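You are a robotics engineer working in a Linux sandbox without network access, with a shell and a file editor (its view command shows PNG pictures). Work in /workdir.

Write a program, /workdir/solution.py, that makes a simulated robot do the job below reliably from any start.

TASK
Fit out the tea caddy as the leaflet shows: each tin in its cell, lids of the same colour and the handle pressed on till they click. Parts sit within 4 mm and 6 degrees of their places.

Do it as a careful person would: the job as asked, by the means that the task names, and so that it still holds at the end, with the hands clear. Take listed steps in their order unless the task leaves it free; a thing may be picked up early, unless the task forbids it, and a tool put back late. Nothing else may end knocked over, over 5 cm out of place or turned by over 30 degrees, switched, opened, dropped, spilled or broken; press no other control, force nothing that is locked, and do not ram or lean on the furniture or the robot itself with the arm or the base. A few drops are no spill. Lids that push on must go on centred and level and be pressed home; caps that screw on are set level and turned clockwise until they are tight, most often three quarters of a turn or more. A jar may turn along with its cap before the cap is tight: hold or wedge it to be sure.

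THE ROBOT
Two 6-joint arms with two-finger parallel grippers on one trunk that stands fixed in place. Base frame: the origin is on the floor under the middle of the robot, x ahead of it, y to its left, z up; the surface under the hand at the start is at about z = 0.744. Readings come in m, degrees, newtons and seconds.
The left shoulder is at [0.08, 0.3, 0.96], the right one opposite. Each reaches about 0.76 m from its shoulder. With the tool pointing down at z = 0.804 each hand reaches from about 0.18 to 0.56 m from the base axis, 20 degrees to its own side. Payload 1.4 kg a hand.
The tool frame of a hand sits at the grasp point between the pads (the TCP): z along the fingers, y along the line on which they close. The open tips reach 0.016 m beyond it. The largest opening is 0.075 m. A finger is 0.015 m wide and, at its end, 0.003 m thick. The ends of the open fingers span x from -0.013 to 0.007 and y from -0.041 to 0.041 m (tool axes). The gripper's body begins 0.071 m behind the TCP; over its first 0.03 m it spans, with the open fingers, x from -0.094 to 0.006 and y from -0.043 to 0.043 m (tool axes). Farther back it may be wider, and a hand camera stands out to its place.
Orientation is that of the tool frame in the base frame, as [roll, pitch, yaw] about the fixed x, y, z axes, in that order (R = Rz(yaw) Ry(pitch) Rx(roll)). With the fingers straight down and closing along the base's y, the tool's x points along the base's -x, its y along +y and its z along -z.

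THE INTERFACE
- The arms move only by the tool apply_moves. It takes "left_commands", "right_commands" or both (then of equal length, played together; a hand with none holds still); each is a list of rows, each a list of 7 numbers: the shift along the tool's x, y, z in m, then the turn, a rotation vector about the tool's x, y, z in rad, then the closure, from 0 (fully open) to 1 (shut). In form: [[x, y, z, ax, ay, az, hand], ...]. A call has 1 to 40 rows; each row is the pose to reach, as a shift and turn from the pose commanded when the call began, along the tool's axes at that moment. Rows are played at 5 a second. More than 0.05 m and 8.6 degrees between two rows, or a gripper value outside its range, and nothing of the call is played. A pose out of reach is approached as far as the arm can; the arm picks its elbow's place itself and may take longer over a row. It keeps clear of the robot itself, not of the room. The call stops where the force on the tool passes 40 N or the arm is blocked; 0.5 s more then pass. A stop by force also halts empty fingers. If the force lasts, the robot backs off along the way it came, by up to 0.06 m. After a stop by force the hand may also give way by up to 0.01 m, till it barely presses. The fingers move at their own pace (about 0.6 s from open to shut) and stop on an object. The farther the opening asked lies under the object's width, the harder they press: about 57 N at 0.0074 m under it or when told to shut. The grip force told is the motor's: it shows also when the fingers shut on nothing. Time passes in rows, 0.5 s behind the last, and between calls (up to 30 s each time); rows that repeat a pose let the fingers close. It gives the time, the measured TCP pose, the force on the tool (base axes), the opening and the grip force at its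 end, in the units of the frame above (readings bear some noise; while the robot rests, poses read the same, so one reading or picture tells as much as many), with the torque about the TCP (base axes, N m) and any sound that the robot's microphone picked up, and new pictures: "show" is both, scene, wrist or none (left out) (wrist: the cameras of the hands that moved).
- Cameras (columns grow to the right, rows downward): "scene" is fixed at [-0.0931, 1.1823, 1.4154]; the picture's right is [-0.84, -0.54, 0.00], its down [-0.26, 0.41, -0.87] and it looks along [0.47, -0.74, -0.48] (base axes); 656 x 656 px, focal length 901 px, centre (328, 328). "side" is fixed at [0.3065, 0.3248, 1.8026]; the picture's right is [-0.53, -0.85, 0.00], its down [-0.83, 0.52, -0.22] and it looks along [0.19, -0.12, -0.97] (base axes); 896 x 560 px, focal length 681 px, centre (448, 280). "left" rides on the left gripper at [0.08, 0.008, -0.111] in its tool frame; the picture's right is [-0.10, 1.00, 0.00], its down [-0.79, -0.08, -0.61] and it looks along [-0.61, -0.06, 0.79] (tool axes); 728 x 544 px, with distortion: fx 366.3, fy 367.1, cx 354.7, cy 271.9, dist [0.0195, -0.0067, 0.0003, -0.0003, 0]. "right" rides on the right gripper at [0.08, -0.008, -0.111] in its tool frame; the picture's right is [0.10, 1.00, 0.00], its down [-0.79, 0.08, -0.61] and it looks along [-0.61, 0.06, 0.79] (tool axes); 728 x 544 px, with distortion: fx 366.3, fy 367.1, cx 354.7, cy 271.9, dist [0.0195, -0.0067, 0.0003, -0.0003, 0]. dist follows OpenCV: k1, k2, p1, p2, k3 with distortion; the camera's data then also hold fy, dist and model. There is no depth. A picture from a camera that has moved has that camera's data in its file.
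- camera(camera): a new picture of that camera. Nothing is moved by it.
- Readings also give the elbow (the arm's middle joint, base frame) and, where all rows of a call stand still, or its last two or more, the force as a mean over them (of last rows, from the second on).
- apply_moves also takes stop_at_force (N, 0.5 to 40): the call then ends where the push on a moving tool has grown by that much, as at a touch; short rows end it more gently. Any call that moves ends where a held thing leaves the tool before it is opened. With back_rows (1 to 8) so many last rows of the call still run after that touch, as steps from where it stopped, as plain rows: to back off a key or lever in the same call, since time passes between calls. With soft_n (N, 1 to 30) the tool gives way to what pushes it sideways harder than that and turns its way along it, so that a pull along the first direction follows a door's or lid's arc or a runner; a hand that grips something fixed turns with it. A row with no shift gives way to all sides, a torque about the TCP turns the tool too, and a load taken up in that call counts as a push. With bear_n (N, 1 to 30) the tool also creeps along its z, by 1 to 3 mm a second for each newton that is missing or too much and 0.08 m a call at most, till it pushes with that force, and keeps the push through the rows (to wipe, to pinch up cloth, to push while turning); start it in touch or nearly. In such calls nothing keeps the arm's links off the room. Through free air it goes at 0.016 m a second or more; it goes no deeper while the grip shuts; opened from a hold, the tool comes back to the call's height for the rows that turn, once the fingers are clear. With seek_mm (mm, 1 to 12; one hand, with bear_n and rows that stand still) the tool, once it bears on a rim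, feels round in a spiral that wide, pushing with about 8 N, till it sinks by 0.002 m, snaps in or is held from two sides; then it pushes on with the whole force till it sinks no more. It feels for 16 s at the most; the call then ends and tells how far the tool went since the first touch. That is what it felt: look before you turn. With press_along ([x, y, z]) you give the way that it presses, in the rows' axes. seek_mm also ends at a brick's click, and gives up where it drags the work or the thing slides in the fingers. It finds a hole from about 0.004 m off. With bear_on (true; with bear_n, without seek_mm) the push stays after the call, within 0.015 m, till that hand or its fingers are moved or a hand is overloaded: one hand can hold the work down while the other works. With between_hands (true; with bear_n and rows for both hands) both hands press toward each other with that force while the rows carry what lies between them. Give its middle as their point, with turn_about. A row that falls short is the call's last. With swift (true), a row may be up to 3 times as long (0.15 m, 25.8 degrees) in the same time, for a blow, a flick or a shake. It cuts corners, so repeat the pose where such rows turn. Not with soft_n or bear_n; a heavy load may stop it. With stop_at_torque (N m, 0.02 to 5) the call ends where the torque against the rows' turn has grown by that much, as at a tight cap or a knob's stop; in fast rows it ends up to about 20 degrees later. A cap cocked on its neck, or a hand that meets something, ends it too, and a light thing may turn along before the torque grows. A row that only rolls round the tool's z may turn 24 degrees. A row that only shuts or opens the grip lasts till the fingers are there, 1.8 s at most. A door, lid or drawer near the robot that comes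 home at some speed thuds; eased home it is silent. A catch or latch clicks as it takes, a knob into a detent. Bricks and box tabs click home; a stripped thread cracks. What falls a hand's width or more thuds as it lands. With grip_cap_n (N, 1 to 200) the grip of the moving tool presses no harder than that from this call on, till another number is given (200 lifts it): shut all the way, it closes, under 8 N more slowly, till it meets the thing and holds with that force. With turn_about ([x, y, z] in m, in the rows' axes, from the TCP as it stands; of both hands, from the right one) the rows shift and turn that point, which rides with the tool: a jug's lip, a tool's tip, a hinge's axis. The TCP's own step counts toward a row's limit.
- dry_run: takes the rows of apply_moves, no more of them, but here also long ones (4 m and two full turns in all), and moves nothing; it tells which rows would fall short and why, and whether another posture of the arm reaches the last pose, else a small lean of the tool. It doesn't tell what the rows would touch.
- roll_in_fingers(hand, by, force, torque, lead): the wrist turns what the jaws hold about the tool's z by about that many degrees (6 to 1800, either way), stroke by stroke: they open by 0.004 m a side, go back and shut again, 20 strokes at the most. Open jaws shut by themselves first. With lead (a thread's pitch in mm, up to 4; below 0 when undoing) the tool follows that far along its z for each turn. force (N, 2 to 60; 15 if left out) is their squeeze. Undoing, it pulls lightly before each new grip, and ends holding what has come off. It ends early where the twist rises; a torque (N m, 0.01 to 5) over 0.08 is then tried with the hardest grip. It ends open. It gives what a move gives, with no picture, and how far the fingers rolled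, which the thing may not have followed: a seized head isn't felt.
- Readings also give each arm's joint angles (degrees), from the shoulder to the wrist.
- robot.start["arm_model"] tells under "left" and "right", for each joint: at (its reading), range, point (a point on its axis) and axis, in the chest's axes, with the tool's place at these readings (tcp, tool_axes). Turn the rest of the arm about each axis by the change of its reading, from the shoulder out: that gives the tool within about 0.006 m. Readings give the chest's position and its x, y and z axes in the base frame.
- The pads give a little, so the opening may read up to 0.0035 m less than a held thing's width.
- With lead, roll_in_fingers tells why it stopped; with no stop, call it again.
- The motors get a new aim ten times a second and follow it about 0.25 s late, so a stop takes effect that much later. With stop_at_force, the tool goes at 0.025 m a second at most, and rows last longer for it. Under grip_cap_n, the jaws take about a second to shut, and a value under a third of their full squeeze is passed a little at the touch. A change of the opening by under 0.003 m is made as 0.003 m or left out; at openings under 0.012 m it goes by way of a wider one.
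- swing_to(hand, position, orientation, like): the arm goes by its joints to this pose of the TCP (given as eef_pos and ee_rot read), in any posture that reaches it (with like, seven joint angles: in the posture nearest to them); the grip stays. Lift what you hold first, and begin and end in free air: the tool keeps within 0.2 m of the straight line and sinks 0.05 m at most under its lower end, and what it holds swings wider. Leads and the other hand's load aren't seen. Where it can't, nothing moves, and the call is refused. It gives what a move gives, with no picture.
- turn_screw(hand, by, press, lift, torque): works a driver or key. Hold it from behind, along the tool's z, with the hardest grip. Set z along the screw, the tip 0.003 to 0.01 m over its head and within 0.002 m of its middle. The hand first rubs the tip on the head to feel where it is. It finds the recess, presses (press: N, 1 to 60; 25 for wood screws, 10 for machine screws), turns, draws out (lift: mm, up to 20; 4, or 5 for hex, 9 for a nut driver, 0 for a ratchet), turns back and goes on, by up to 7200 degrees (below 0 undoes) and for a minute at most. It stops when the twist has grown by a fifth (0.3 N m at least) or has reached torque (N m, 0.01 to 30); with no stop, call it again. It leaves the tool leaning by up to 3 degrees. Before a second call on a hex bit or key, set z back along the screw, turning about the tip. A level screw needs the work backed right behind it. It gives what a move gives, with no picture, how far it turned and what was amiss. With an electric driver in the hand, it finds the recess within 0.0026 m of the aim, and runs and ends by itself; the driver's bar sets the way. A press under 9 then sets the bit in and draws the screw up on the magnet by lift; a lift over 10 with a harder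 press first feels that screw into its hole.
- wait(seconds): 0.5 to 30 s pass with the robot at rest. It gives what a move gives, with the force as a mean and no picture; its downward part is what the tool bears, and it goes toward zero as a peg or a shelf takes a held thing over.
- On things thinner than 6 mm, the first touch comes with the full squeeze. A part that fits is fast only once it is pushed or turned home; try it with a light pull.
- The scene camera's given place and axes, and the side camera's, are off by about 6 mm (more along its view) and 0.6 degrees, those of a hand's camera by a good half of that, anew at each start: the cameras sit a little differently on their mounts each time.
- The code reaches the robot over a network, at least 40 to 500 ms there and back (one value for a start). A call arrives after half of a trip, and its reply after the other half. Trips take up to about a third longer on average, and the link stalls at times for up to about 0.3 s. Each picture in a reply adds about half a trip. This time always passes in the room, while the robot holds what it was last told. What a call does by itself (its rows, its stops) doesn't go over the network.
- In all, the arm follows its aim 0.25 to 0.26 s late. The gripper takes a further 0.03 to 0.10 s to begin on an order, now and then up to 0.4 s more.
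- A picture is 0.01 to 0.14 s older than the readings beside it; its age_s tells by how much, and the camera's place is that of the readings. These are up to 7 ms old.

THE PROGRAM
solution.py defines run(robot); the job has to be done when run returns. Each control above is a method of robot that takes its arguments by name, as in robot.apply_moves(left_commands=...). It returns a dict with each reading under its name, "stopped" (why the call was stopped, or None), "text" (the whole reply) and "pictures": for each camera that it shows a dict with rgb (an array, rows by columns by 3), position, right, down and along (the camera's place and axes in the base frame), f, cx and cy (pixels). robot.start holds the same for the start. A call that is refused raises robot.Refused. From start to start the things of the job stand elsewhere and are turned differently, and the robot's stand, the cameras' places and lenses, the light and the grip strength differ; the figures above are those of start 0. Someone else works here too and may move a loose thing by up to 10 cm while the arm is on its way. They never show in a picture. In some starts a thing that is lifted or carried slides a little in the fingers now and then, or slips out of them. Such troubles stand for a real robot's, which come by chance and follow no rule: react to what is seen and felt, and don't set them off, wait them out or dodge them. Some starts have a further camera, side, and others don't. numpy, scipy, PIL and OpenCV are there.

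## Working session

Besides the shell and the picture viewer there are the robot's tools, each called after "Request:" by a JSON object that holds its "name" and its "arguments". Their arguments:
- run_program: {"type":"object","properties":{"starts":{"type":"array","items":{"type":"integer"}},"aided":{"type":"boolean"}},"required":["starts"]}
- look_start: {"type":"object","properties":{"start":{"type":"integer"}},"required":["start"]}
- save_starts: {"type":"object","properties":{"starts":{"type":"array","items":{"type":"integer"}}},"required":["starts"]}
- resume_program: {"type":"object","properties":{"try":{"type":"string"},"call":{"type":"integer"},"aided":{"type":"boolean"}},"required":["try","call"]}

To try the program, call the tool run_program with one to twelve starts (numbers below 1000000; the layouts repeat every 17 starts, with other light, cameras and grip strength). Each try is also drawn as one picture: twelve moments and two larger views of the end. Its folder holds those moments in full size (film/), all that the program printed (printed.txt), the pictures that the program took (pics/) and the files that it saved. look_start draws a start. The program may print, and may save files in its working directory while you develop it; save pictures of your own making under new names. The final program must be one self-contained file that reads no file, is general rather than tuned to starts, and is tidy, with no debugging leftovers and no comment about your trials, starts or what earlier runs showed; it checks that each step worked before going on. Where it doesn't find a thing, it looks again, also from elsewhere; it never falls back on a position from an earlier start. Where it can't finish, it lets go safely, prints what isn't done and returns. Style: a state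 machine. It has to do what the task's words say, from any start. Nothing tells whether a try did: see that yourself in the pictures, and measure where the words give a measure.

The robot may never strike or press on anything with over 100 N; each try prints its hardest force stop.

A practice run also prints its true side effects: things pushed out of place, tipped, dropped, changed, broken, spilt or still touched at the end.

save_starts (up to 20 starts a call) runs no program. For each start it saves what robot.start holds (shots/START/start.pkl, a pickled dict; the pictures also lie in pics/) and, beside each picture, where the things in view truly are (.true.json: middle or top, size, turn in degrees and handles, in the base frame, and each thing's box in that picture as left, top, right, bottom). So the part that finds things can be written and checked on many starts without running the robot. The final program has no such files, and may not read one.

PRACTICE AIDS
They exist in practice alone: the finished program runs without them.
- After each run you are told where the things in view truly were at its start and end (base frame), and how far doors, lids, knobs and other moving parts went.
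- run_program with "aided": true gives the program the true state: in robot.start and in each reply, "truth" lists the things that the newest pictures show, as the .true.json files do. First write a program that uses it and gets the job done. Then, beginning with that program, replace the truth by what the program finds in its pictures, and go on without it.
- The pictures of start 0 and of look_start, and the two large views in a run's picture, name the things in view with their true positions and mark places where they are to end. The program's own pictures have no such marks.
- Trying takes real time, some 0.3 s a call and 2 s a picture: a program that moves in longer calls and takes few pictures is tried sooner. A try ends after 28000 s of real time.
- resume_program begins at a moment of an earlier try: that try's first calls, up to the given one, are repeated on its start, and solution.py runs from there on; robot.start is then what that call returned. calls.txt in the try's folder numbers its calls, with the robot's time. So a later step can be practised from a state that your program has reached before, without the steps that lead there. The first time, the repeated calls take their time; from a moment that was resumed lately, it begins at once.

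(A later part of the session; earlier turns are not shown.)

```bash
cd /workdir && cat src/j_job.py
```

```text
# ---------------------------------------------------------------- the job

SURVEY = ((0, 0, 220, 40, 0, -5, 0), (32, 42, 260, 50, -15, 8, 8), (-10, 10, 300, 40, 25, 15, -10),
          (-42, -32, 260, 50, 15, 8, -8))
SEARCH_PLACES = ((700, 0), (700, 300), (700, -300), (550, 600), (450, 0), (400, 300), (400, -300), (500, -600))
SEARCH_AREA = drum((50, 15), (150, 15))
PECKS = np.array([(0, 0), (0, 0), (0, 1), (0, -1), (1.5, 0.5), (-1.5, -0.5),
                  (1.2, -1.3), (-1.2, 1.3), (0.6, 2), (-0.6, -2)])
HOVER, ENTERED, STRIDE = 4.5, 3.2, 12.0
NUDGES = ((3, -1.5), (6, 1.6))
PRESSES = (6, 13, 19, 25, 31)
WIGGLE = np.array([(1, 0), (0, 1), (-1, 0), (0, -1)] * 2 + [(0, 0)])
NARROW = 8.0
MOST_TRIES, MOST_SETBACKS, MOST_MOVES = 3, 20, 70


class State(Enum):
    """Each state's value names the method of Job that does its work and returns the next state."""
    SURVEY = "survey"
    CHOOSE = "choose"
    SEARCH = "search"
    REACH = "reach"
    GRIP = "grip"
    SLIDE = "slide"
    LIFT = "lift"
    CARRY = "carry"
    ENTER = "enter"
    LOWER = "lower"
    PRESS = "press"
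    RELEASE = "release"
    CHECK = "check"
    RECOVER = "recover"
    RETRY = "retry"
    RETRIEVE = "retrieve"
    FINISH = "finish"
    DONE = "done"


class Job:
    def __init__(self, robot):
        self.robot, self.arms = robot, Arms(robot)
        self.world, self.ground = self.arms.world, Ground()
        self.lookout, self.planner = Lookout(self.world), Planner(self.world, self.ground)
        self.strategy = Strategy(self.planner)
        self.todo, self.given_up = [name for step in STEPS for name in step], []
        self.lenses, self.bystanders, self.watching = {}, {}, []
        self.move = self.origin = self.clear_height = self.rack_home = self.front = None
        self.moves = self.setbacks = self.tries = 0

    def run(self):
        state = State.SURVEY
        while state is not State.DONE:
            try:
                state = getattr(self, state.value)()
            except (Setback, self.robot.Refused) as trouble:
                print(f"{state.name}: {trouble}")
                self.setbacks += 1
                state = State.DONE if state is State.FINISH else State.RECOVER
        left = self.given_up + self.todo
        print("Not done: " + ", ".join(left) if left else "The caddy is fitted out.")

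    # ---- looking

    def study(self, pictures, wanted=(), mapping=False):
        seen = set()
        for picture in pictures:
            seen.update(self.lookout.study(picture, set(wanted) - seen))
            self.lenses[picture.hand] = picture
            if mapping:
                self.ground.study(self.world, picture)
        for picture, hand in product(pictures, HANDS):
            seen.update(self.lookout.confirm(picture, self.world.riders(hand))[0])
        self.lookout.sightings.update({name: self.lookout.sightings[name] or 1 for name in seen})
        return seen

    def look(self, *hands, show="wrist", **options):
        return self.study(self.arms.pictures(hands, show), **options)

    def aim_camera(self, hand, points, axis, postures=()):
        """Brings an empty hand to where its camera sees the points, clear of these postures of the other arm."""
        view = self.planner.viewpoint(hand, self.lenses[hand], points, axis, [*postures, self.arms.joints(OTHER[hand])])
        if view is not None:
            self.arms.set_opening(hand, NARROW)
            with suppress(Setback):
                self.travel(hand, view)

    def look_at(self, points, wanted, axis=(0, 0, 1)):
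        hand = min((hand for hand in HANDS if not self.planner.load(hand)),
                   key=lambda hand: norm(points.mean(0) - SHOULDER[hand]))
        if not self.planner.load(OTHER[hand]):
            self.rest(OTHER[hand])
        self.aim_camera(hand, points, axis)
        return self.look(hand, OTHER[hand], show="both", wanted=wanted)

    def watch_from_aside(self):
        """Lets the free hand's camera watch the seat too, for a lean that the holding hand's own can't see."""
        hand, (length, width, _) = self.move.hand, SHAPES[self.move.name].high
        foot = grid(np.linspace(-1.05, 1.05, 9) * length, (-width - 5.5, width + 5.5), (1, 25))
        postures = [self.world.joints_for(hand, self.over_seat(height)) for height in (self.move.handling.lift, 0)]
        self.aim_camera(OTHER[hand], carry(self.seat_pose() @ shift(z=self.move.seat.depth), foot),
                        self.seat_pose()[:3, 1], postures)
        self.watching = [OTHER[hand], hand]

    def missing(self):
        needed = ["caddy", *("rack" if name in RACKED else name for name in self.todo)]
        return [name for name in needed if not self.lookout.sightings[name]]

    def find(self, name):
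        """Looks for a thing where it was last, and then all over the table."""
        places = [self.world.pose(name)[:2, 3]] * 3 if name in self.world.bodies else []
        return any(name in self.look_at(carry(self.world.pose("table") @ shift(*place), SEARCH_AREA), [name])
                   for place in (*places, *SEARCH_PLACES * 2))

    def look_from_aside(self, points, wanted):
        hand = OTHER[self.move.hand]
        posture = self.arms.joints(hand)
        self.aim_camera(hand, points, (0, 0, 1))
        seen = self.look(hand, OTHER[hand], show="both", wanted=wanted)
        self.travel(hand, posture)
        return seen

    def look_before_taking(self):
        """Makes sure that the thing is still there: it shows, or else what it stands in or bears."""
        name, hand = self.move.name, self.move.hand
        holder = self.world.bodies[name].parent
        signs = {name, holder, *self.world.riders(name)}
        seen = (signs & self.look(hand, wanted=signs)
                or signs & self.look_from_aside(carry(self.world.pose(name), SHAPES[name].spots), signs))
        if not seen and self.world.match(self.lenses[hand], name).share > 0.3:
            self.lookout.sightings[name if holder == "table" else holder] = 0
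            raise Setback(f"the {name} isn't where it was")

    def note_bystanders(self):
        involved = self.move.name, self.world.bodies[self.move.name].parent
        self.bystanders = {name: self.world.pose(name) for name in self.world.riders("table") if name not in involved}

    def disturbed(self):
        """Whether one of the other things has been moved meanwhile; those that have gone missing are looked for."""
        noted = self.bystanders
        for name, pose in noted.items():
            if not self.lookout.sightings[name]:
                self.look_from_aside(pose[:3, 3] + SEARCH_AREA, [name])
        self.note_bystanders()
        return not all(alike(pose, self.world.pose(name), 25, 180) for name, pose in noted.items())

    # ---- moving

    def travel(self, hand, goal):
        if np.abs(goal - self.arms.joints(hand)).max() > 2.5 * DEG:
            opening = max(self.arms.opening(hand), (1 - self.arms.closure[hand]) * WIDE_OPEN)
            self.arms.follow({hand: self.planner.route(hand, goal, opening)}, 0.55 if self.planner.load(hand) else 1)

    def rest(self, hand):
        self.travel(hand, REST[hand])

    def withdraw(self):
        """Takes the hand straight up from among the things."""
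        if self.clear_height:
            height, self.clear_height = self.clear_height - self.world.pose(self.move.hand)[2, 3], None
            self.arms.rise(self.move.hand, height)

    def let_go(self):
        self.arms.work_fingers(self.move.hand, max(self.arms.opening(self.move.hand), self.move.handling.parting))
        self.withdraw()

    def over_thing(self, height):
        return shift(z=height) @ self.world.pose(self.move.name) @ self.move.grip

    def over_seat(self, height, offset=(0, 0)):
        """The tool's pose that holds the thing so high over its seat."""
        return shift(z=height) @ self.seat_pose() @ shift(*offset) @ inv(self.world.bodies[self.move.name].pose)

    def seat_pose(self):
        return self.world.pose(self.move.seat.parent) @ self.move.seat.pose

    def misfit(self):
        """Where the ends of the thing's foot are, from their places in the seat."""
        shape = SHAPES[self.move.name]
        ends = np.array([(shape.low[0], 0, 0), (shape.high[0], 0, 0)]) * (not shape.rings)
        return carry(inv(self.seat_pose()) @ self.world.pose(self.move.name), ends) - ends

    def off_centre(self):
        return norm(self.misfit()[:, :2], axis=1).max()

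    def holding(self):
        hand = self.move.hand
        return self.arms.opening(hand) > self.move.handling.width / 3 and self.arms.reply[hand + "_grasp_force"] > 4

    def check_grip(self):
        if not self.holding():
            raise Setback(f"the {self.move.name} has slipped out")

    def allow_slip(self, distance, angle):
        pads = adjoint(inv(self.world.bodies[self.move.name].pose) @ shift(*PAD_POINT))
        slip = spread(distance, 0.08 * distance, distance, 0.15 * distance, angle, 0.12 * distance)
        self.world.loosen(self.move.name, pads @ slip @ pads.T)

    def hangs_lower(self, amount):
        """An early touch tells that the thing hangs lower in the fingers than it seemed."""
        body = self.world.bodies[self.move.name]
        body.pose = body.pose @ shift(z=-min(amount, 4))
        self.allow_slip(2, 2.5)

    def allow_nudge(self, name, amount):
        """Contact may have moved this thing and whatever it stands in."""
        while name != "table":
            body = self.world.bodies[name]
            self.world.loosen(name, level(body.pose, amount ** 2 * spread(1, 1, yaw=0.4)))
            name = body.parent

    def assume_in(self, seat):
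        doubt = spread(0.6 * seat.play, 0.6 * seat.play) + SEATED
        self.world.put(self.move.name, seat.parent, seat.pose, level(seat.pose, doubt))
        self.allow_nudge(seat.parent, 1)

    def hover(self, offset):
        """Steers the thing by sight to just over the mouth of its seat."""
        seat = self.move.seat
        for _ in range(4):
            if not self.arms.settle(self.move.hand, self.over_seat(seat.depth, offset), seat.play / 2, HOVER):
                return
            self.check_grip()
            self.allow_slip(0.3, 0.4)
            self.look(*self.watching)

    def sound(self):
        """After a touch, the heights of the thing's ends over its seat."""
        self.check_grip()
        self.allow_slip(0.3, 2.5)
        self.allow_nudge(self.move.seat.parent, 0.7)
        self.look(*self.watching)
        return self.misfit()[:, 2]

    def bear(self, force, wiggle):
        foot = self.world.bodies[self.move.name].pose[:3, 3]
        forces = np.c_[wiggle * WIGGLE, np.full(len(WIGGLE), -force)]
        self.arms.push(self.move.hand, foot, *forces, drive=BRACED_WRIST if wiggle else 1)

    def give_up(self, name):
        """Leaves out a part and all that needs it; one that is gone is no longer in the way."""
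        if name in self.world.riders("table") and not self.lookout.sightings[name]:
            self.world.put(name, None, np.eye(4), spread())
        self.given_up += [part for part in self.todo
                          if name in (part, self.strategy.seats[part].parent, "caddy", "rack", *DIVIDERS)] or [name]
        self.todo = [part for part in self.todo if part not in self.given_up]
        return State.FINISH if name == "caddy" else State.CHOOSE

    # ---- the states

    def survey(self):
        taken = self.robot.start["pictures"]
        self.study([Picture(name, taken[name]) for name in (*FIXED_CAMERAS, *HANDS) if name in taken], mapping=True)
        for hand in HANDS:
            self.arms.set_opening(hand, NARROW)
        for left_bearing, right_bearing, *posture in SURVEY:
            self.arms.follow({hand: between(self.arms.joints(hand), stand_by(hand, bearing, *posture))
                              for hand, bearing in zip(HANDS, (left_bearing, right_bearing))})
            self.look(*HANDS, mapping=True)
        self.ground.finish(self.world)
        return State.CHOOSE

    def choose(self):
        self.moves += 1
        if self.moves > MOST_MOVES or self.setbacks > MOST_SETBACKS:
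            return State.FINISH
        votes = self.lookout.label_votes
        if not self.front and TINS[0] in self.todo[:1] and abs(votes) > 0.8:
            self.front = np.sign(votes)
            self.strategy.seats = leaflet(self.front)
        if self.missing() or not self.front and TINS[0] in self.todo[:1]:
            return State.SEARCH
        if not self.todo:
            self.move = self.rack_home is not None and self.strategy.restoring("rack", self.rack_home)
            return State.REACH if self.move else State.FINISH
        self.move = self.strategy.next_move(self.todo)
        return State.REACH if self.move else self.give_up(self.todo[0])

    def search(self):
        if self.missing():
            name = self.missing()[0]
            return State.CHOOSE if self.find(name) else self.give_up(name)
        caddy, votes = self.world.pose("caddy"), self.lookout.label_votes
        for side in SIDES:
            self.look_at(carry(caddy, LABEL * (1, side, 1)), ["caddy"], caddy[:3, 1])
        if abs(self.lookout.label_votes) <= abs(votes):
            raise Setback("the caddy's label can't be seen")
        return State.CHOOSE

    def reach(self):
        hand, handling = self.move.hand, self.move.handling
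        self.note_bystanders()
        self.rest(OTHER[hand])
        self.arms.regain(hand)
        self.arms.set_opening(hand, handling.opening)
        for _ in range(3):
            planned = self.over_thing(handling.lift)
            self.travel(hand, self.world.joints_for(hand, planned))
            self.look_before_taking()
            if self.disturbed():
                return State.CHOOSE
            if alike(planned, self.over_thing(handling.lift), 8, 4):
                return State.GRIP
            cost = self.planner.pose_costs(hand, self.over_thing(0)[None], handling.opening, handling.lift)
            if not (alike(planned, self.over_thing(handling.lift), 30, 10) and np.isfinite(cost[0])):
                break
        self.planner.failures[hand].append(shift(z=-handling.lift) @ planned)
        return State.CHOOSE

    def grip(self):
        name, hand, handling = self.move.name, self.move.hand, self.move.handling
        self.clear_height = self.over_thing(handling.lift)[2, 3]
        self.arms.settle(hand, self.over_thing(0.6 * handling.lift), 2)
        if not handling.width:
            self.arms.go(hand, self.over_thing(-0.4 * handling.press))
            return State.SLIDE
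        self.arms.go(hand, self.over_thing(0), 0.2)
        self.arms.settle(hand, self.over_thing(0), 1.5)
        self.arms.work_fingers(hand, handling.squeeze)
        if not self.holding() or self.arms.opening(hand) > handling.width + 3:
            raise Setback(f"the fingers missed the {name}")
        return State.SLIDE if handling.slides else State.LIFT

    def slide(self):
        name, hand, world = self.move.name, self.move.hand, self.world
        if name == "rack" and self.rack_home is None:
            self.rack_home = world.bodies[name].pose
        start = world.pose(name)
        grip, motion = inv(start) @ world.pose(hand), to_vector(inv(start) @ self.seat_pose())
        force = 2 * unit(rotate(start, motion[:3])) - (0, 0, self.move.handling.press)
        try:
            self.arms.push(hand, FINGER_END[0], force * (0, 0, 1))
            for share in (*np.linspace(0, 1, 2 + int(norm(motion[:3]) / 20))[1:], 1):
                tool = start @ to_pose(share * motion) @ grip
                self.arms.go(hand, tool, 0.2, effort=(FINGER_END[0], force))
                lag = (carry(tool, FINGER_END) - carry(world.pose(hand), FINGER_END))[0]
                force += 0.1 * lag * (1, 1, 0)
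                if norm(force[:2]) > 12:
                    raise Setback(f"the {name} doesn't slide")
        finally:
            moved = inv(world.pose("table")) @ world.pose(hand) @ inv(grip)
            world.put(name, "table", shift(*moved[:2, 3]) @ turn("z", heading(moved)), spread(8, 8, yaw=4))
        return State.RELEASE

    def lift(self):
        name, hand, body = self.move.name, self.move.hand, self.world.bodies[self.move.name]
        self.origin, self.tries = Seat(body.parent, body.pose), 0
        if body.parent == "rack":
            self.origin = Seat("rack", upright(body.pose), RACK_TOP - RACK_FLOOR, 0.8)
        held = inv(self.world.pose(hand)) @ self.world.pose(name)
        centred = shift(held[0, 3], 0, held[2, 3]) @ turn("y", np.arctan2(held[0, 2], held[2, 2]))
        self.allow_nudge(body.parent, 2)
        self.world.put(name, hand, centred, spread())
        self.allow_slip(2, 2.5)
        self.withdraw()
        self.check_grip()
        return State.CARRY

    def carry(self):
        name, hand, seat, lift = self.move.name, self.move.hand, self.move.seat, self.move.handling.lift
        planned = self.over_seat(lift)
        self.rest(OTHER[hand])
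        self.travel(hand, self.world.joints_for(hand, planned))
        self.check_grip()
        self.watching = [hand]
        if seat.depth and (name in RACKED or self.move.handling is RIGHTING or self.tries):
            self.watch_from_aside()
        seen = self.look(*self.watching, wanted=["caddy"] * (seat.parent != "table"))
        if seat.parent != "table" and not {"caddy", seat.parent} & seen:
            self.find("caddy")
        if not self.disturbed() and alike(planned, self.over_seat(lift), 15, 8):
            return State.ENTER
        move = self.strategy.redirected(self.move, [seat])
        if not move:
            self.tries = MOST_TRIES
            raise Setback(f"the hand can't bring the {name} to its seat")
        self.move = move
        return State.CARRY

    def enter(self):
        hand, seat = self.move.hand, self.move.seat
        self.arms.clicks, self.clear_height = 0, self.over_seat(self.move.handling.lift)[2, 3]
        if not seat.depth:
            self.arms.settle(hand, self.over_seat(0), seat.play / 2.5, HOVER)
            self.arms.dip(hand, 2 * HOVER)
            if (self.world.pose(self.move.name) - self.seat_pose())[2, 3] > 1.5 * HOVER:
                self.tries = MOST_TRIES
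                raise Setback(f"the {self.move.name} doesn't get down to the table")
            return State.RELEASE
        self.arms.settle(hand, self.over_seat(seat.depth + 10), 3)
        drift = np.zeros(2)
        for peck in PECKS if OTHER[hand] in self.watching else PECKS[:4]:
            self.hover((peck + drift) * seat.play)
            self.arms.dip(hand, self.misfit()[:, 2].mean() - seat.depth + 7)
            heights = self.sound()
            for force, sunk in NUDGES:
                if sunk < seat.depth - heights.max() < ENTERED and self.off_centre() < seat.play + 0.9:
                    self.bear(force, 1.5)
                    heights = self.sound()
            if heights.max() < seat.depth - ENTERED or self.arms.clicks:
                return State.LOWER
            if heights.min() < seat.depth - ENTERED:
                drift[0] = drift[0] / 2 + 0.7 * np.sign(heights[0] - heights[1])
            if heights.min() > seat.depth + 2 * seat.play:
                self.hangs_lower(heights.min() - seat.depth)
            self.arms.rise(hand, seat.depth + HOVER - min(heights.min(), seat.depth))
        raise Setback(f"the {self.move.name} doesn't go in")

    def lower(self):
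        hand, seat = self.move.hand, self.move.seat
        height, force, home = self.misfit()[:, 2].max(), 0, 7 if seat.clicks else 2 + 2 * seat.play
        while height > home and not self.arms.clicks:
            if force:
                self.bear(force, 2)
            else:
                self.arms.go(hand, self.over_seat(max(height - STRIDE, -4)), 0.12)
            heights = self.sound()
            force = 0 if heights.max() < max(height - 3, home) else 2 + 1.5 * force
            height = heights.max()
            if force > (20 if np.ptp(heights) < 5 else 3):
                raise Setback(f"the {self.move.name} is stuck")
        return State.PRESS

    def press(self):
        if not self.move.seat.clicks:
            self.bear(4, 0.7)
            return State.RELEASE
        for force in PRESSES:
            self.bear(force, 0)
            if self.arms.clicks:
                return State.RELEASE
        raise Setback(f"the {self.move.name} doesn't click")

    def release(self):
        self.arms.relax(self.move.hand)
        if self.planner.load(self.move.hand):
            self.check_grip()
            self.assume_in(self.move.seat)
        self.let_go()
        return State.CHECK

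    def check(self):
        name, hand = self.move.name, self.move.hand
        if name not in self.look(hand, OTHER[hand], wanted=[name]) and not self.find(name):
            return self.give_up(name)
        if self.move.seat.parent not in ("table", "rack"):
            self.todo.remove(name)
        return State.CHOOSE

    def recover(self):
        if self.setbacks > MOST_SETBACKS + 2 * MOST_TRIES:
            return State.FINISH
        if not self.move:
            return State.CHOOSE
        if self.planner.load(self.move.hand):
            return State.RETRY if self.holding() else State.RETRIEVE
        self.planner.failures[self.move.hand].append(self.over_thing(0))
        self.let_go()
        return State.CHOOSE

    def retry(self):
        """Tries the seat again; after some tries, the thing is put down to be taken anew."""
        name, seats = self.move.name, [self.move.seat]
        self.planner.failures[self.move.hand].append(self.over_seat(0))
        self.tries += 1
        self.allow_slip(4, 3)
        self.withdraw()
        if self.tries >= MOST_TRIES:
            spots = self.strategy.spots(name, keep_off=feet(name, self.seat_pose()))
            seats = [spot for spot, _ in spots] if SHAPES[name].rings else [self.origin]
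        self.move = self.strategy.redirected(self.move, seats) or self.move
        return State.CARRY

    def retrieve(self):
        """Looks for a thing that has slipped out, beginning where it has most likely come down."""
        name, seat = self.move.name, self.move.seat
        seated = seat.depth and not seat.clicks and self.off_centre() < 2 * seat.play
        below = Seat("table", shift(*self.world.pose(name)[:2, 3]))
        self.assume_in(seat if seated else self.origin if name in RACKED else below)
        self.lookout.sightings[name] = 0
        self.let_go()
        return State.CHECK if seated else State.CHOOSE if self.find(name) else self.give_up(name)

    def finish(self):
        for hand in HANDS:
            if self.planner.load(hand):
                room = hand_clearance(self.world, hand, *self.world.stance[hand], load=self.move.name)[0]
                self.clear_height = self.world.pose(hand)[2, 3] + self.move.handling.lift
                self.arms.dip(hand, max(room, 1))
                self.world.attach(self.move.name, "table")
                self.let_go()
        for hand in HANDS:
            self.rest(hand)
        self.look(*HANDS, show="both")
        return State.DONE


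def run(robot):
    Job(robot).run()
```

```bash
cd /workdir && cat src/f_arms.py; sed -n 60,120p dev/tail.py
```

```text
# ---------------------------------------------------------------- moving the arms

FRICTION, FRICTION_PER_LEVER = np.array([[0.41, 0.1, 0.5, 0.72, 0.95, 0.76], [0, 1.35, 0.8, 2.5, 0, 0]]) * DEG
STIFFNESS = np.array([80, 80, 80, 10, 10, 10]) * 1000.0
WIDE_OPEN = 75.0
ROW_SHIFT, ROW_TURN, ROWS = 42.0, 7.5 * DEG, 40
LEAST_TURN, OVERRUN = 0.02 * DEG, np.array([2.5, 2.5, 0, 2.5, 2.5, 2.5]) * DEG
LEAST_STEP, RUN_UP = np.array([[0.08, 0.3, 0.6, 0.3, 0.3, 0.3], [0.7, 2, -1, 1, 1.2, 1.2]]) * DEG
ERROR_WEIGHTS = np.array([1, 1, 1, 30, 30, 60])
CORRECTING = np.array([PLANE, SWING, PLANE, ALL, PLANE, ALL])
NO_EFFORT = np.zeros((2, 3))
BRACED_WRIST = np.array([1, 1, 0, -0.6, -0.6, -0.6])


class Setback(Exception):
    """A step didn't go as planned."""


class OutOfReach(Setback):
    pass


def between(*postures):
    """A dense path through the postures."""
    legs = [np.linspace(a, b, 2 + int(np.abs(b - a).max() / (1.5 * DEG)))[1:] for a, b in zip(postures, postures[1:])]
    return np.vstack([postures[0], *legs])


def row_lengths(hand, path):
    """Each step's length, as a share of the longest row."""
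    tools = forward(hand, path)
    steps = to_vector(inv(tools[:-1]) @ tools[1:])
    return np.max([norm(steps[:, :3], axis=1) / ROW_SHIFT, norm(steps[:, 3:], axis=1) / ROW_TURN,
                   np.abs(np.diff(path, axis=0)).max(1) / (1.5 * ROW_TURN)], 0) + 1e-9


def paced(hand, path, speed):
    """Rows along a dense path that start and end gently."""
    along = np.r_[0, np.cumsum(row_lengths(hand, path))] / speed
    count = int(along[-1]) + 3
    pace = np.minimum(np.minimum(np.arange(1, count + 1), np.arange(count, 0, -1)), 3)
    return np.array([np.interp(np.cumsum(pace) / pace.sum() * along[-1], along, angles) for angles in path.T]).T


def ramp(hand, start, end):
    """As few rows as lead from one command to another."""
    return np.linspace(start, end, 2 + int(row_lengths(hand, np.array([start, end]))[0]))[1:]


class Arms:
    """Drives the soft joints, leading each by as much as its friction and its work hold it back."""

    def __init__(self, robot):
        self.robot, self.reply = robot, robot.start
        self.world = World(self.read_stance())
        self.command = {hand: self.joints(hand) for hand in HANDS}
        self.closure = dict.fromkeys(HANDS, 0.0)
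        self.bias = {hand: np.zeros(6) for hand in HANDS}
        self.extra_friction = {hand: np.zeros(6) for hand in HANDS}
        self.clicks = 0

    def read_stance(self):
        return {hand: (read_joints(self.reply, hand), round(self.reply[hand + "_width"] * 1000, 1)) for hand in HANDS}

    def joints(self, hand):
        return self.world.stance[hand][0]

    def opening(self, hand):
        return self.world.stance[hand][1]

    def note(self, reply):
        self.reply = reply
        self.clicks += reply["text"].count("snap") + reply["text"].count("click")
        self.world.take_stance(self.read_stance())

    def play(self, commands, hold=0, **options):
        """Sends rows of commanded joint angles and holds the last."""
        count = max(map(len, commands.values())) + hold
        for first in range(0, count, ROWS):
            rows, ends = {}, {}
            for hand, path in commands.items():
                part = np.array(path)[np.minimum(np.arange(first, min(first + ROWS, count)), len(path) - 1)]
                part = np.clip(part, LOWEST - OVERRUN, HIGHEST + OVERRUN)
                steps = to_vector(inv(forward(hand, self.command[hand])) @ forward(hand, part))
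                closures = np.full(len(steps), self.closure[hand])
                rows[hand + "_commands"] = np.c_[steps[:, :3] / 1000, steps[:, 3:], closures].tolist()
                ends[hand] = part[-1]
            self.note(self.robot.apply_moves(**rows, **options))
            self.command.update(ends)
            stop = self.reply["stopped"]
            if stop or "out of reach" in self.reply["text"]:
                for hand in commands:
                    self.regain(hand)
                raise Setback(stop) if stop else OutOfReach("the arm fell short")

    def regain(self, hand):
        """Commands the pose that the hand has got to, so that the next rows count from a known one."""
        self.command[hand], like = self.joints(hand), list(self.reply[hand + "_joint angles"])
        like[3] = max(like[3], 30)
        with suppress(self.robot.Refused):
            self.note(self.robot.swing_to(hand=hand, position=list(self.reply[hand + "_eef_pos"]),
                                          orientation=list(self.reply[hand + "_ee_rot"]), like=like))

    def pictures(self, hands, show):
        at_ease = {hand: self.led(hand, self.joints(hand), 0) for hand in hands}
        self.play({hand: ramp(hand, self.command[hand], at_ease[hand]) for hand in hands}, show=show)
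        taken = self.reply["pictures"]
        return [Picture(name, taken[name]) for name in (*hands, *FIXED_CAMERAS) if name in taken]

    def strain(self, hand, joints, effort):
        """How far the joints give under an effort: a point of the tool and the force that it exerts."""
        return torques(hand, joints + self.world.joint_error(hand, joints), *effort) / STIFFNESS

    def led(self, hand, joints, side, effort=NO_EFFORT):
        """The command that brings each joint to its angle, turning to the given side."""
        friction = FRICTION + self.extra_friction[hand] + FRICTION_PER_LEVER * np.abs(World.levers(hand, joints))
        return joints + self.bias[hand] + side * friction + self.strain(hand, joints, effort)

    def follow(self, paths, speed=1.0, learning=0.0, effort=NO_EFFORT):
        """Moves along dense paths of joint readings; in free air, the lag that is left tunes the lead."""
        commands, sides, slacks = {}, {}, dict(self.world.slack)
        for hand, path in paths.items():
            side = [np.zeros(6)]
            for step in np.diff(path, axis=0):
                side.append(np.clip(side[-1] + step / LEAST_TURN, -1, 1))
                slacks[hand] = np.clip(slacks[hand] - step, -BACKLASH, BACKLASH)
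            led = self.led(hand, path, np.array([side[1], *side[1:]]), effort)
            commands[hand] = np.vstack([ramp(hand, self.command[hand], led[0]), paced(hand, led, speed)])
            sides[hand] = np.trunc(side[-1])
        self.play(commands, hold=1)
        for hand, path in paths.items():
            turned_back = np.ptp(path, axis=0) > np.abs(path[-1] - path[0]) + BACKLASH
            self.world.slack[hand] = np.where(turned_back, slacks[hand], self.world.slack[hand])
            lag = learning / 2 * np.clip(path[-1] - self.joints(hand), -0.6 * DEG, 0.6 * DEG)
            self.bias[hand] = np.clip(self.bias[hand] + lag * np.abs(sides[hand]), -DEG, DEG)
            self.extra_friction[hand] = np.clip(self.extra_friction[hand] + lag * sides[hand], -0.7 * DEG, 0.7 * DEG)

    def slopes(self, hand):
        """How each joint's turn moves the load, or else the tool: outward, sideways, up, and about those axes."""
        joints = self.joints(hand)
        place = self.world.pose((self.world.riders(hand) + [hand])[0])[:3, 3]
        frame = inv(shift(*place) @ turn("z", joints[0])) @ self.world.pose(hand)
        return ERROR_WEIGHTS[:, None] * adjoint(frame) @ jacobian(hand, joints)

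    def shared_out(self, hand, steps, moving):
        """The steps of the moving joints alone that do most nearly the same."""
        slopes = self.slopes(hand)
        extra = steps * ~moving @ (np.linalg.pinv(slopes * moving) @ slopes).T
        return (steps + extra / max(1, np.abs(extra).max() / (2 * DEG))) * moving

    def joints_for(self, hand, tools):
        joints = self.world.joints_for(hand, tools)
        if leeway(joints).min() < min(-2.5 * DEG, leeway(self.joints(hand)) - DEG):
            raise OutOfReach("a joint is at its limit")
        return joints

    def go(self, hand, tool, speed=0.3, **options):
        """Goes straight to a pose. A joint whose step would be lost in its friction stands still."""
        start, joints = self.world.pose(hand), self.joints(hand)
        motion = to_vector(inv(start) @ tool)
        shares = np.linspace(0, 1, 2 + int(norm(motion[:3]) / 6))[:, None]
        path = self.joints_for(hand, start @ to_pose(shares * motion))
        steps = self.shared_out(hand, path - path[0], np.abs(path - path[0]).max(0) > LEAST_STEP)
        self.follow({hand: joints + steps + shares * self.lost_motion(hand, steps[-1] - steps[-2])}, speed, **options)

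    def lost_motion(self, hand, step):
        """How far the readings turn, on such a step, before the joints follow."""
        return (step != 0) * self.world.slack[hand] + np.sign(step) * BACKLASH

    def rise(self, hand, height):
        try:
            self.go(hand, shift(z=height) @ self.world.pose(hand), 0.25, learning=0.5 * (height > 15))
        except OutOfReach:
            self.dip(hand, -height)

    def dip(self, hand, depth):
        """Lowers the hand with the shoulder alone, which adds no error of the other joints."""
        joints = self.joints(hand)
        self.follow({hand: between(joints, joints - LIFT * depth / self.slopes(hand)[2, 1])}, 0.1)

    def settle(self, hand, tool, tolerance, above=0.0):
        """Gets to a pose in free air, or to where a dip leads to it, and tells whether that took a move.

        The joints that are off back away and come in again, always from the same side, so that they lag alike.
        """
        for attempt in range(9):
            joints, slopes = self.joints(hand), self.slopes(hand)
            step = self.joints_for(hand, tool) - joints + LIFT * above / slopes[2, 1]
            error = slopes @ step
            error -= slopes[:, 1] / slopes[2, 1] * np.clip(error[2], -above / 3, above / 3)
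            moving = CORRECTING[np.abs(error) > tolerance * (1 + attempt / 8)].any(0)
            if not moving.any():
                break
            goal = joints + self.shared_out(hand, step, moving) + self.lost_motion(hand, moving * RUN_UP)
            self.follow({hand: between(joints, goal - moving * RUN_UP, goal)}, 0.2, 1 / min(1.4 + attempt, 3.5))
        return attempt > 0

    def push(self, hand, point, *forces, drive=1):
        """Exerts one force after the other with a point of the tool; the drive is the share of friction made up for."""
        rows, joints = [self.command[hand]], self.joints(hand)
        for force in forces:
            side = drive * np.clip(self.strain(hand, joints, (point, force)) / (0.5 * DEG), -1, 1)
            rows += list(ramp(hand, rows[-1], self.led(hand, joints, side, (point, force))))
        self.play({hand: rows[1:]}, hold=2)

    def relax(self, hand):
        self.push(hand, *NO_EFFORT)

    def set_opening(self, hand, opening):
        """Takes effect with the hand's next rows."""
        self.closure[hand] = float(np.clip(1 - opening / WIDE_OPEN, 0, 1))

    def work_fingers(self, hand, opening):
        self.set_opening(hand, opening)
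        self.play({hand: [self.command[hand]]}, hold=3)
for _s in State:
    if _s.value not in ('choose', 'done'): _wrap(Job, _s.value, lambda j, s=_s: say(s.name))
def _err(A, hand, tool):
    _LOG[-1]['goal'] = tool; return A.slopes(hand) @ (A.world.joints_for(hand, tool) - A.joints(hand))
_S = [0]
_wrap(Arms, 'go', after=lambda A, r, hand, tool, *a, **k: say('  go', _err(A, hand, tool), _mis(_J[0])))
_wrap(Arms, 'settle', lambda *a, **k: _S.__setitem__(0, _N[0]), lambda A, r, hand, tool, *a, **k: say('  settle', _N[0] - _S[0], a[0], _err(A, hand, tool)))
_wrap(Arms, 'dip', after=lambda A, r, hand, d: say('  dip', _mis(_J[0])))
_wrap(Arms, 'push', after=lambda A, r, hand, p, *F, **k: say('  push', np.array(F[-1]), 'felt', A.reply[hand + '_contact_force'], _mis(_J[0])))
_wrap(Arms, 'work_fingers', after=lambda A, r, hand, o: say('  fingers', o, A.opening(hand), A.reply.get(hand + '_grasp_force')))
def main(job): job.run()
def run(robot):
    job = Job(_Spy(robot)); _J.append(job)
    try: main(job)
    except Exception: say(_tb.format_exc()); _bi.print(_tb.format_exc()[-300:])
    finally: _snap(); _dump()
```

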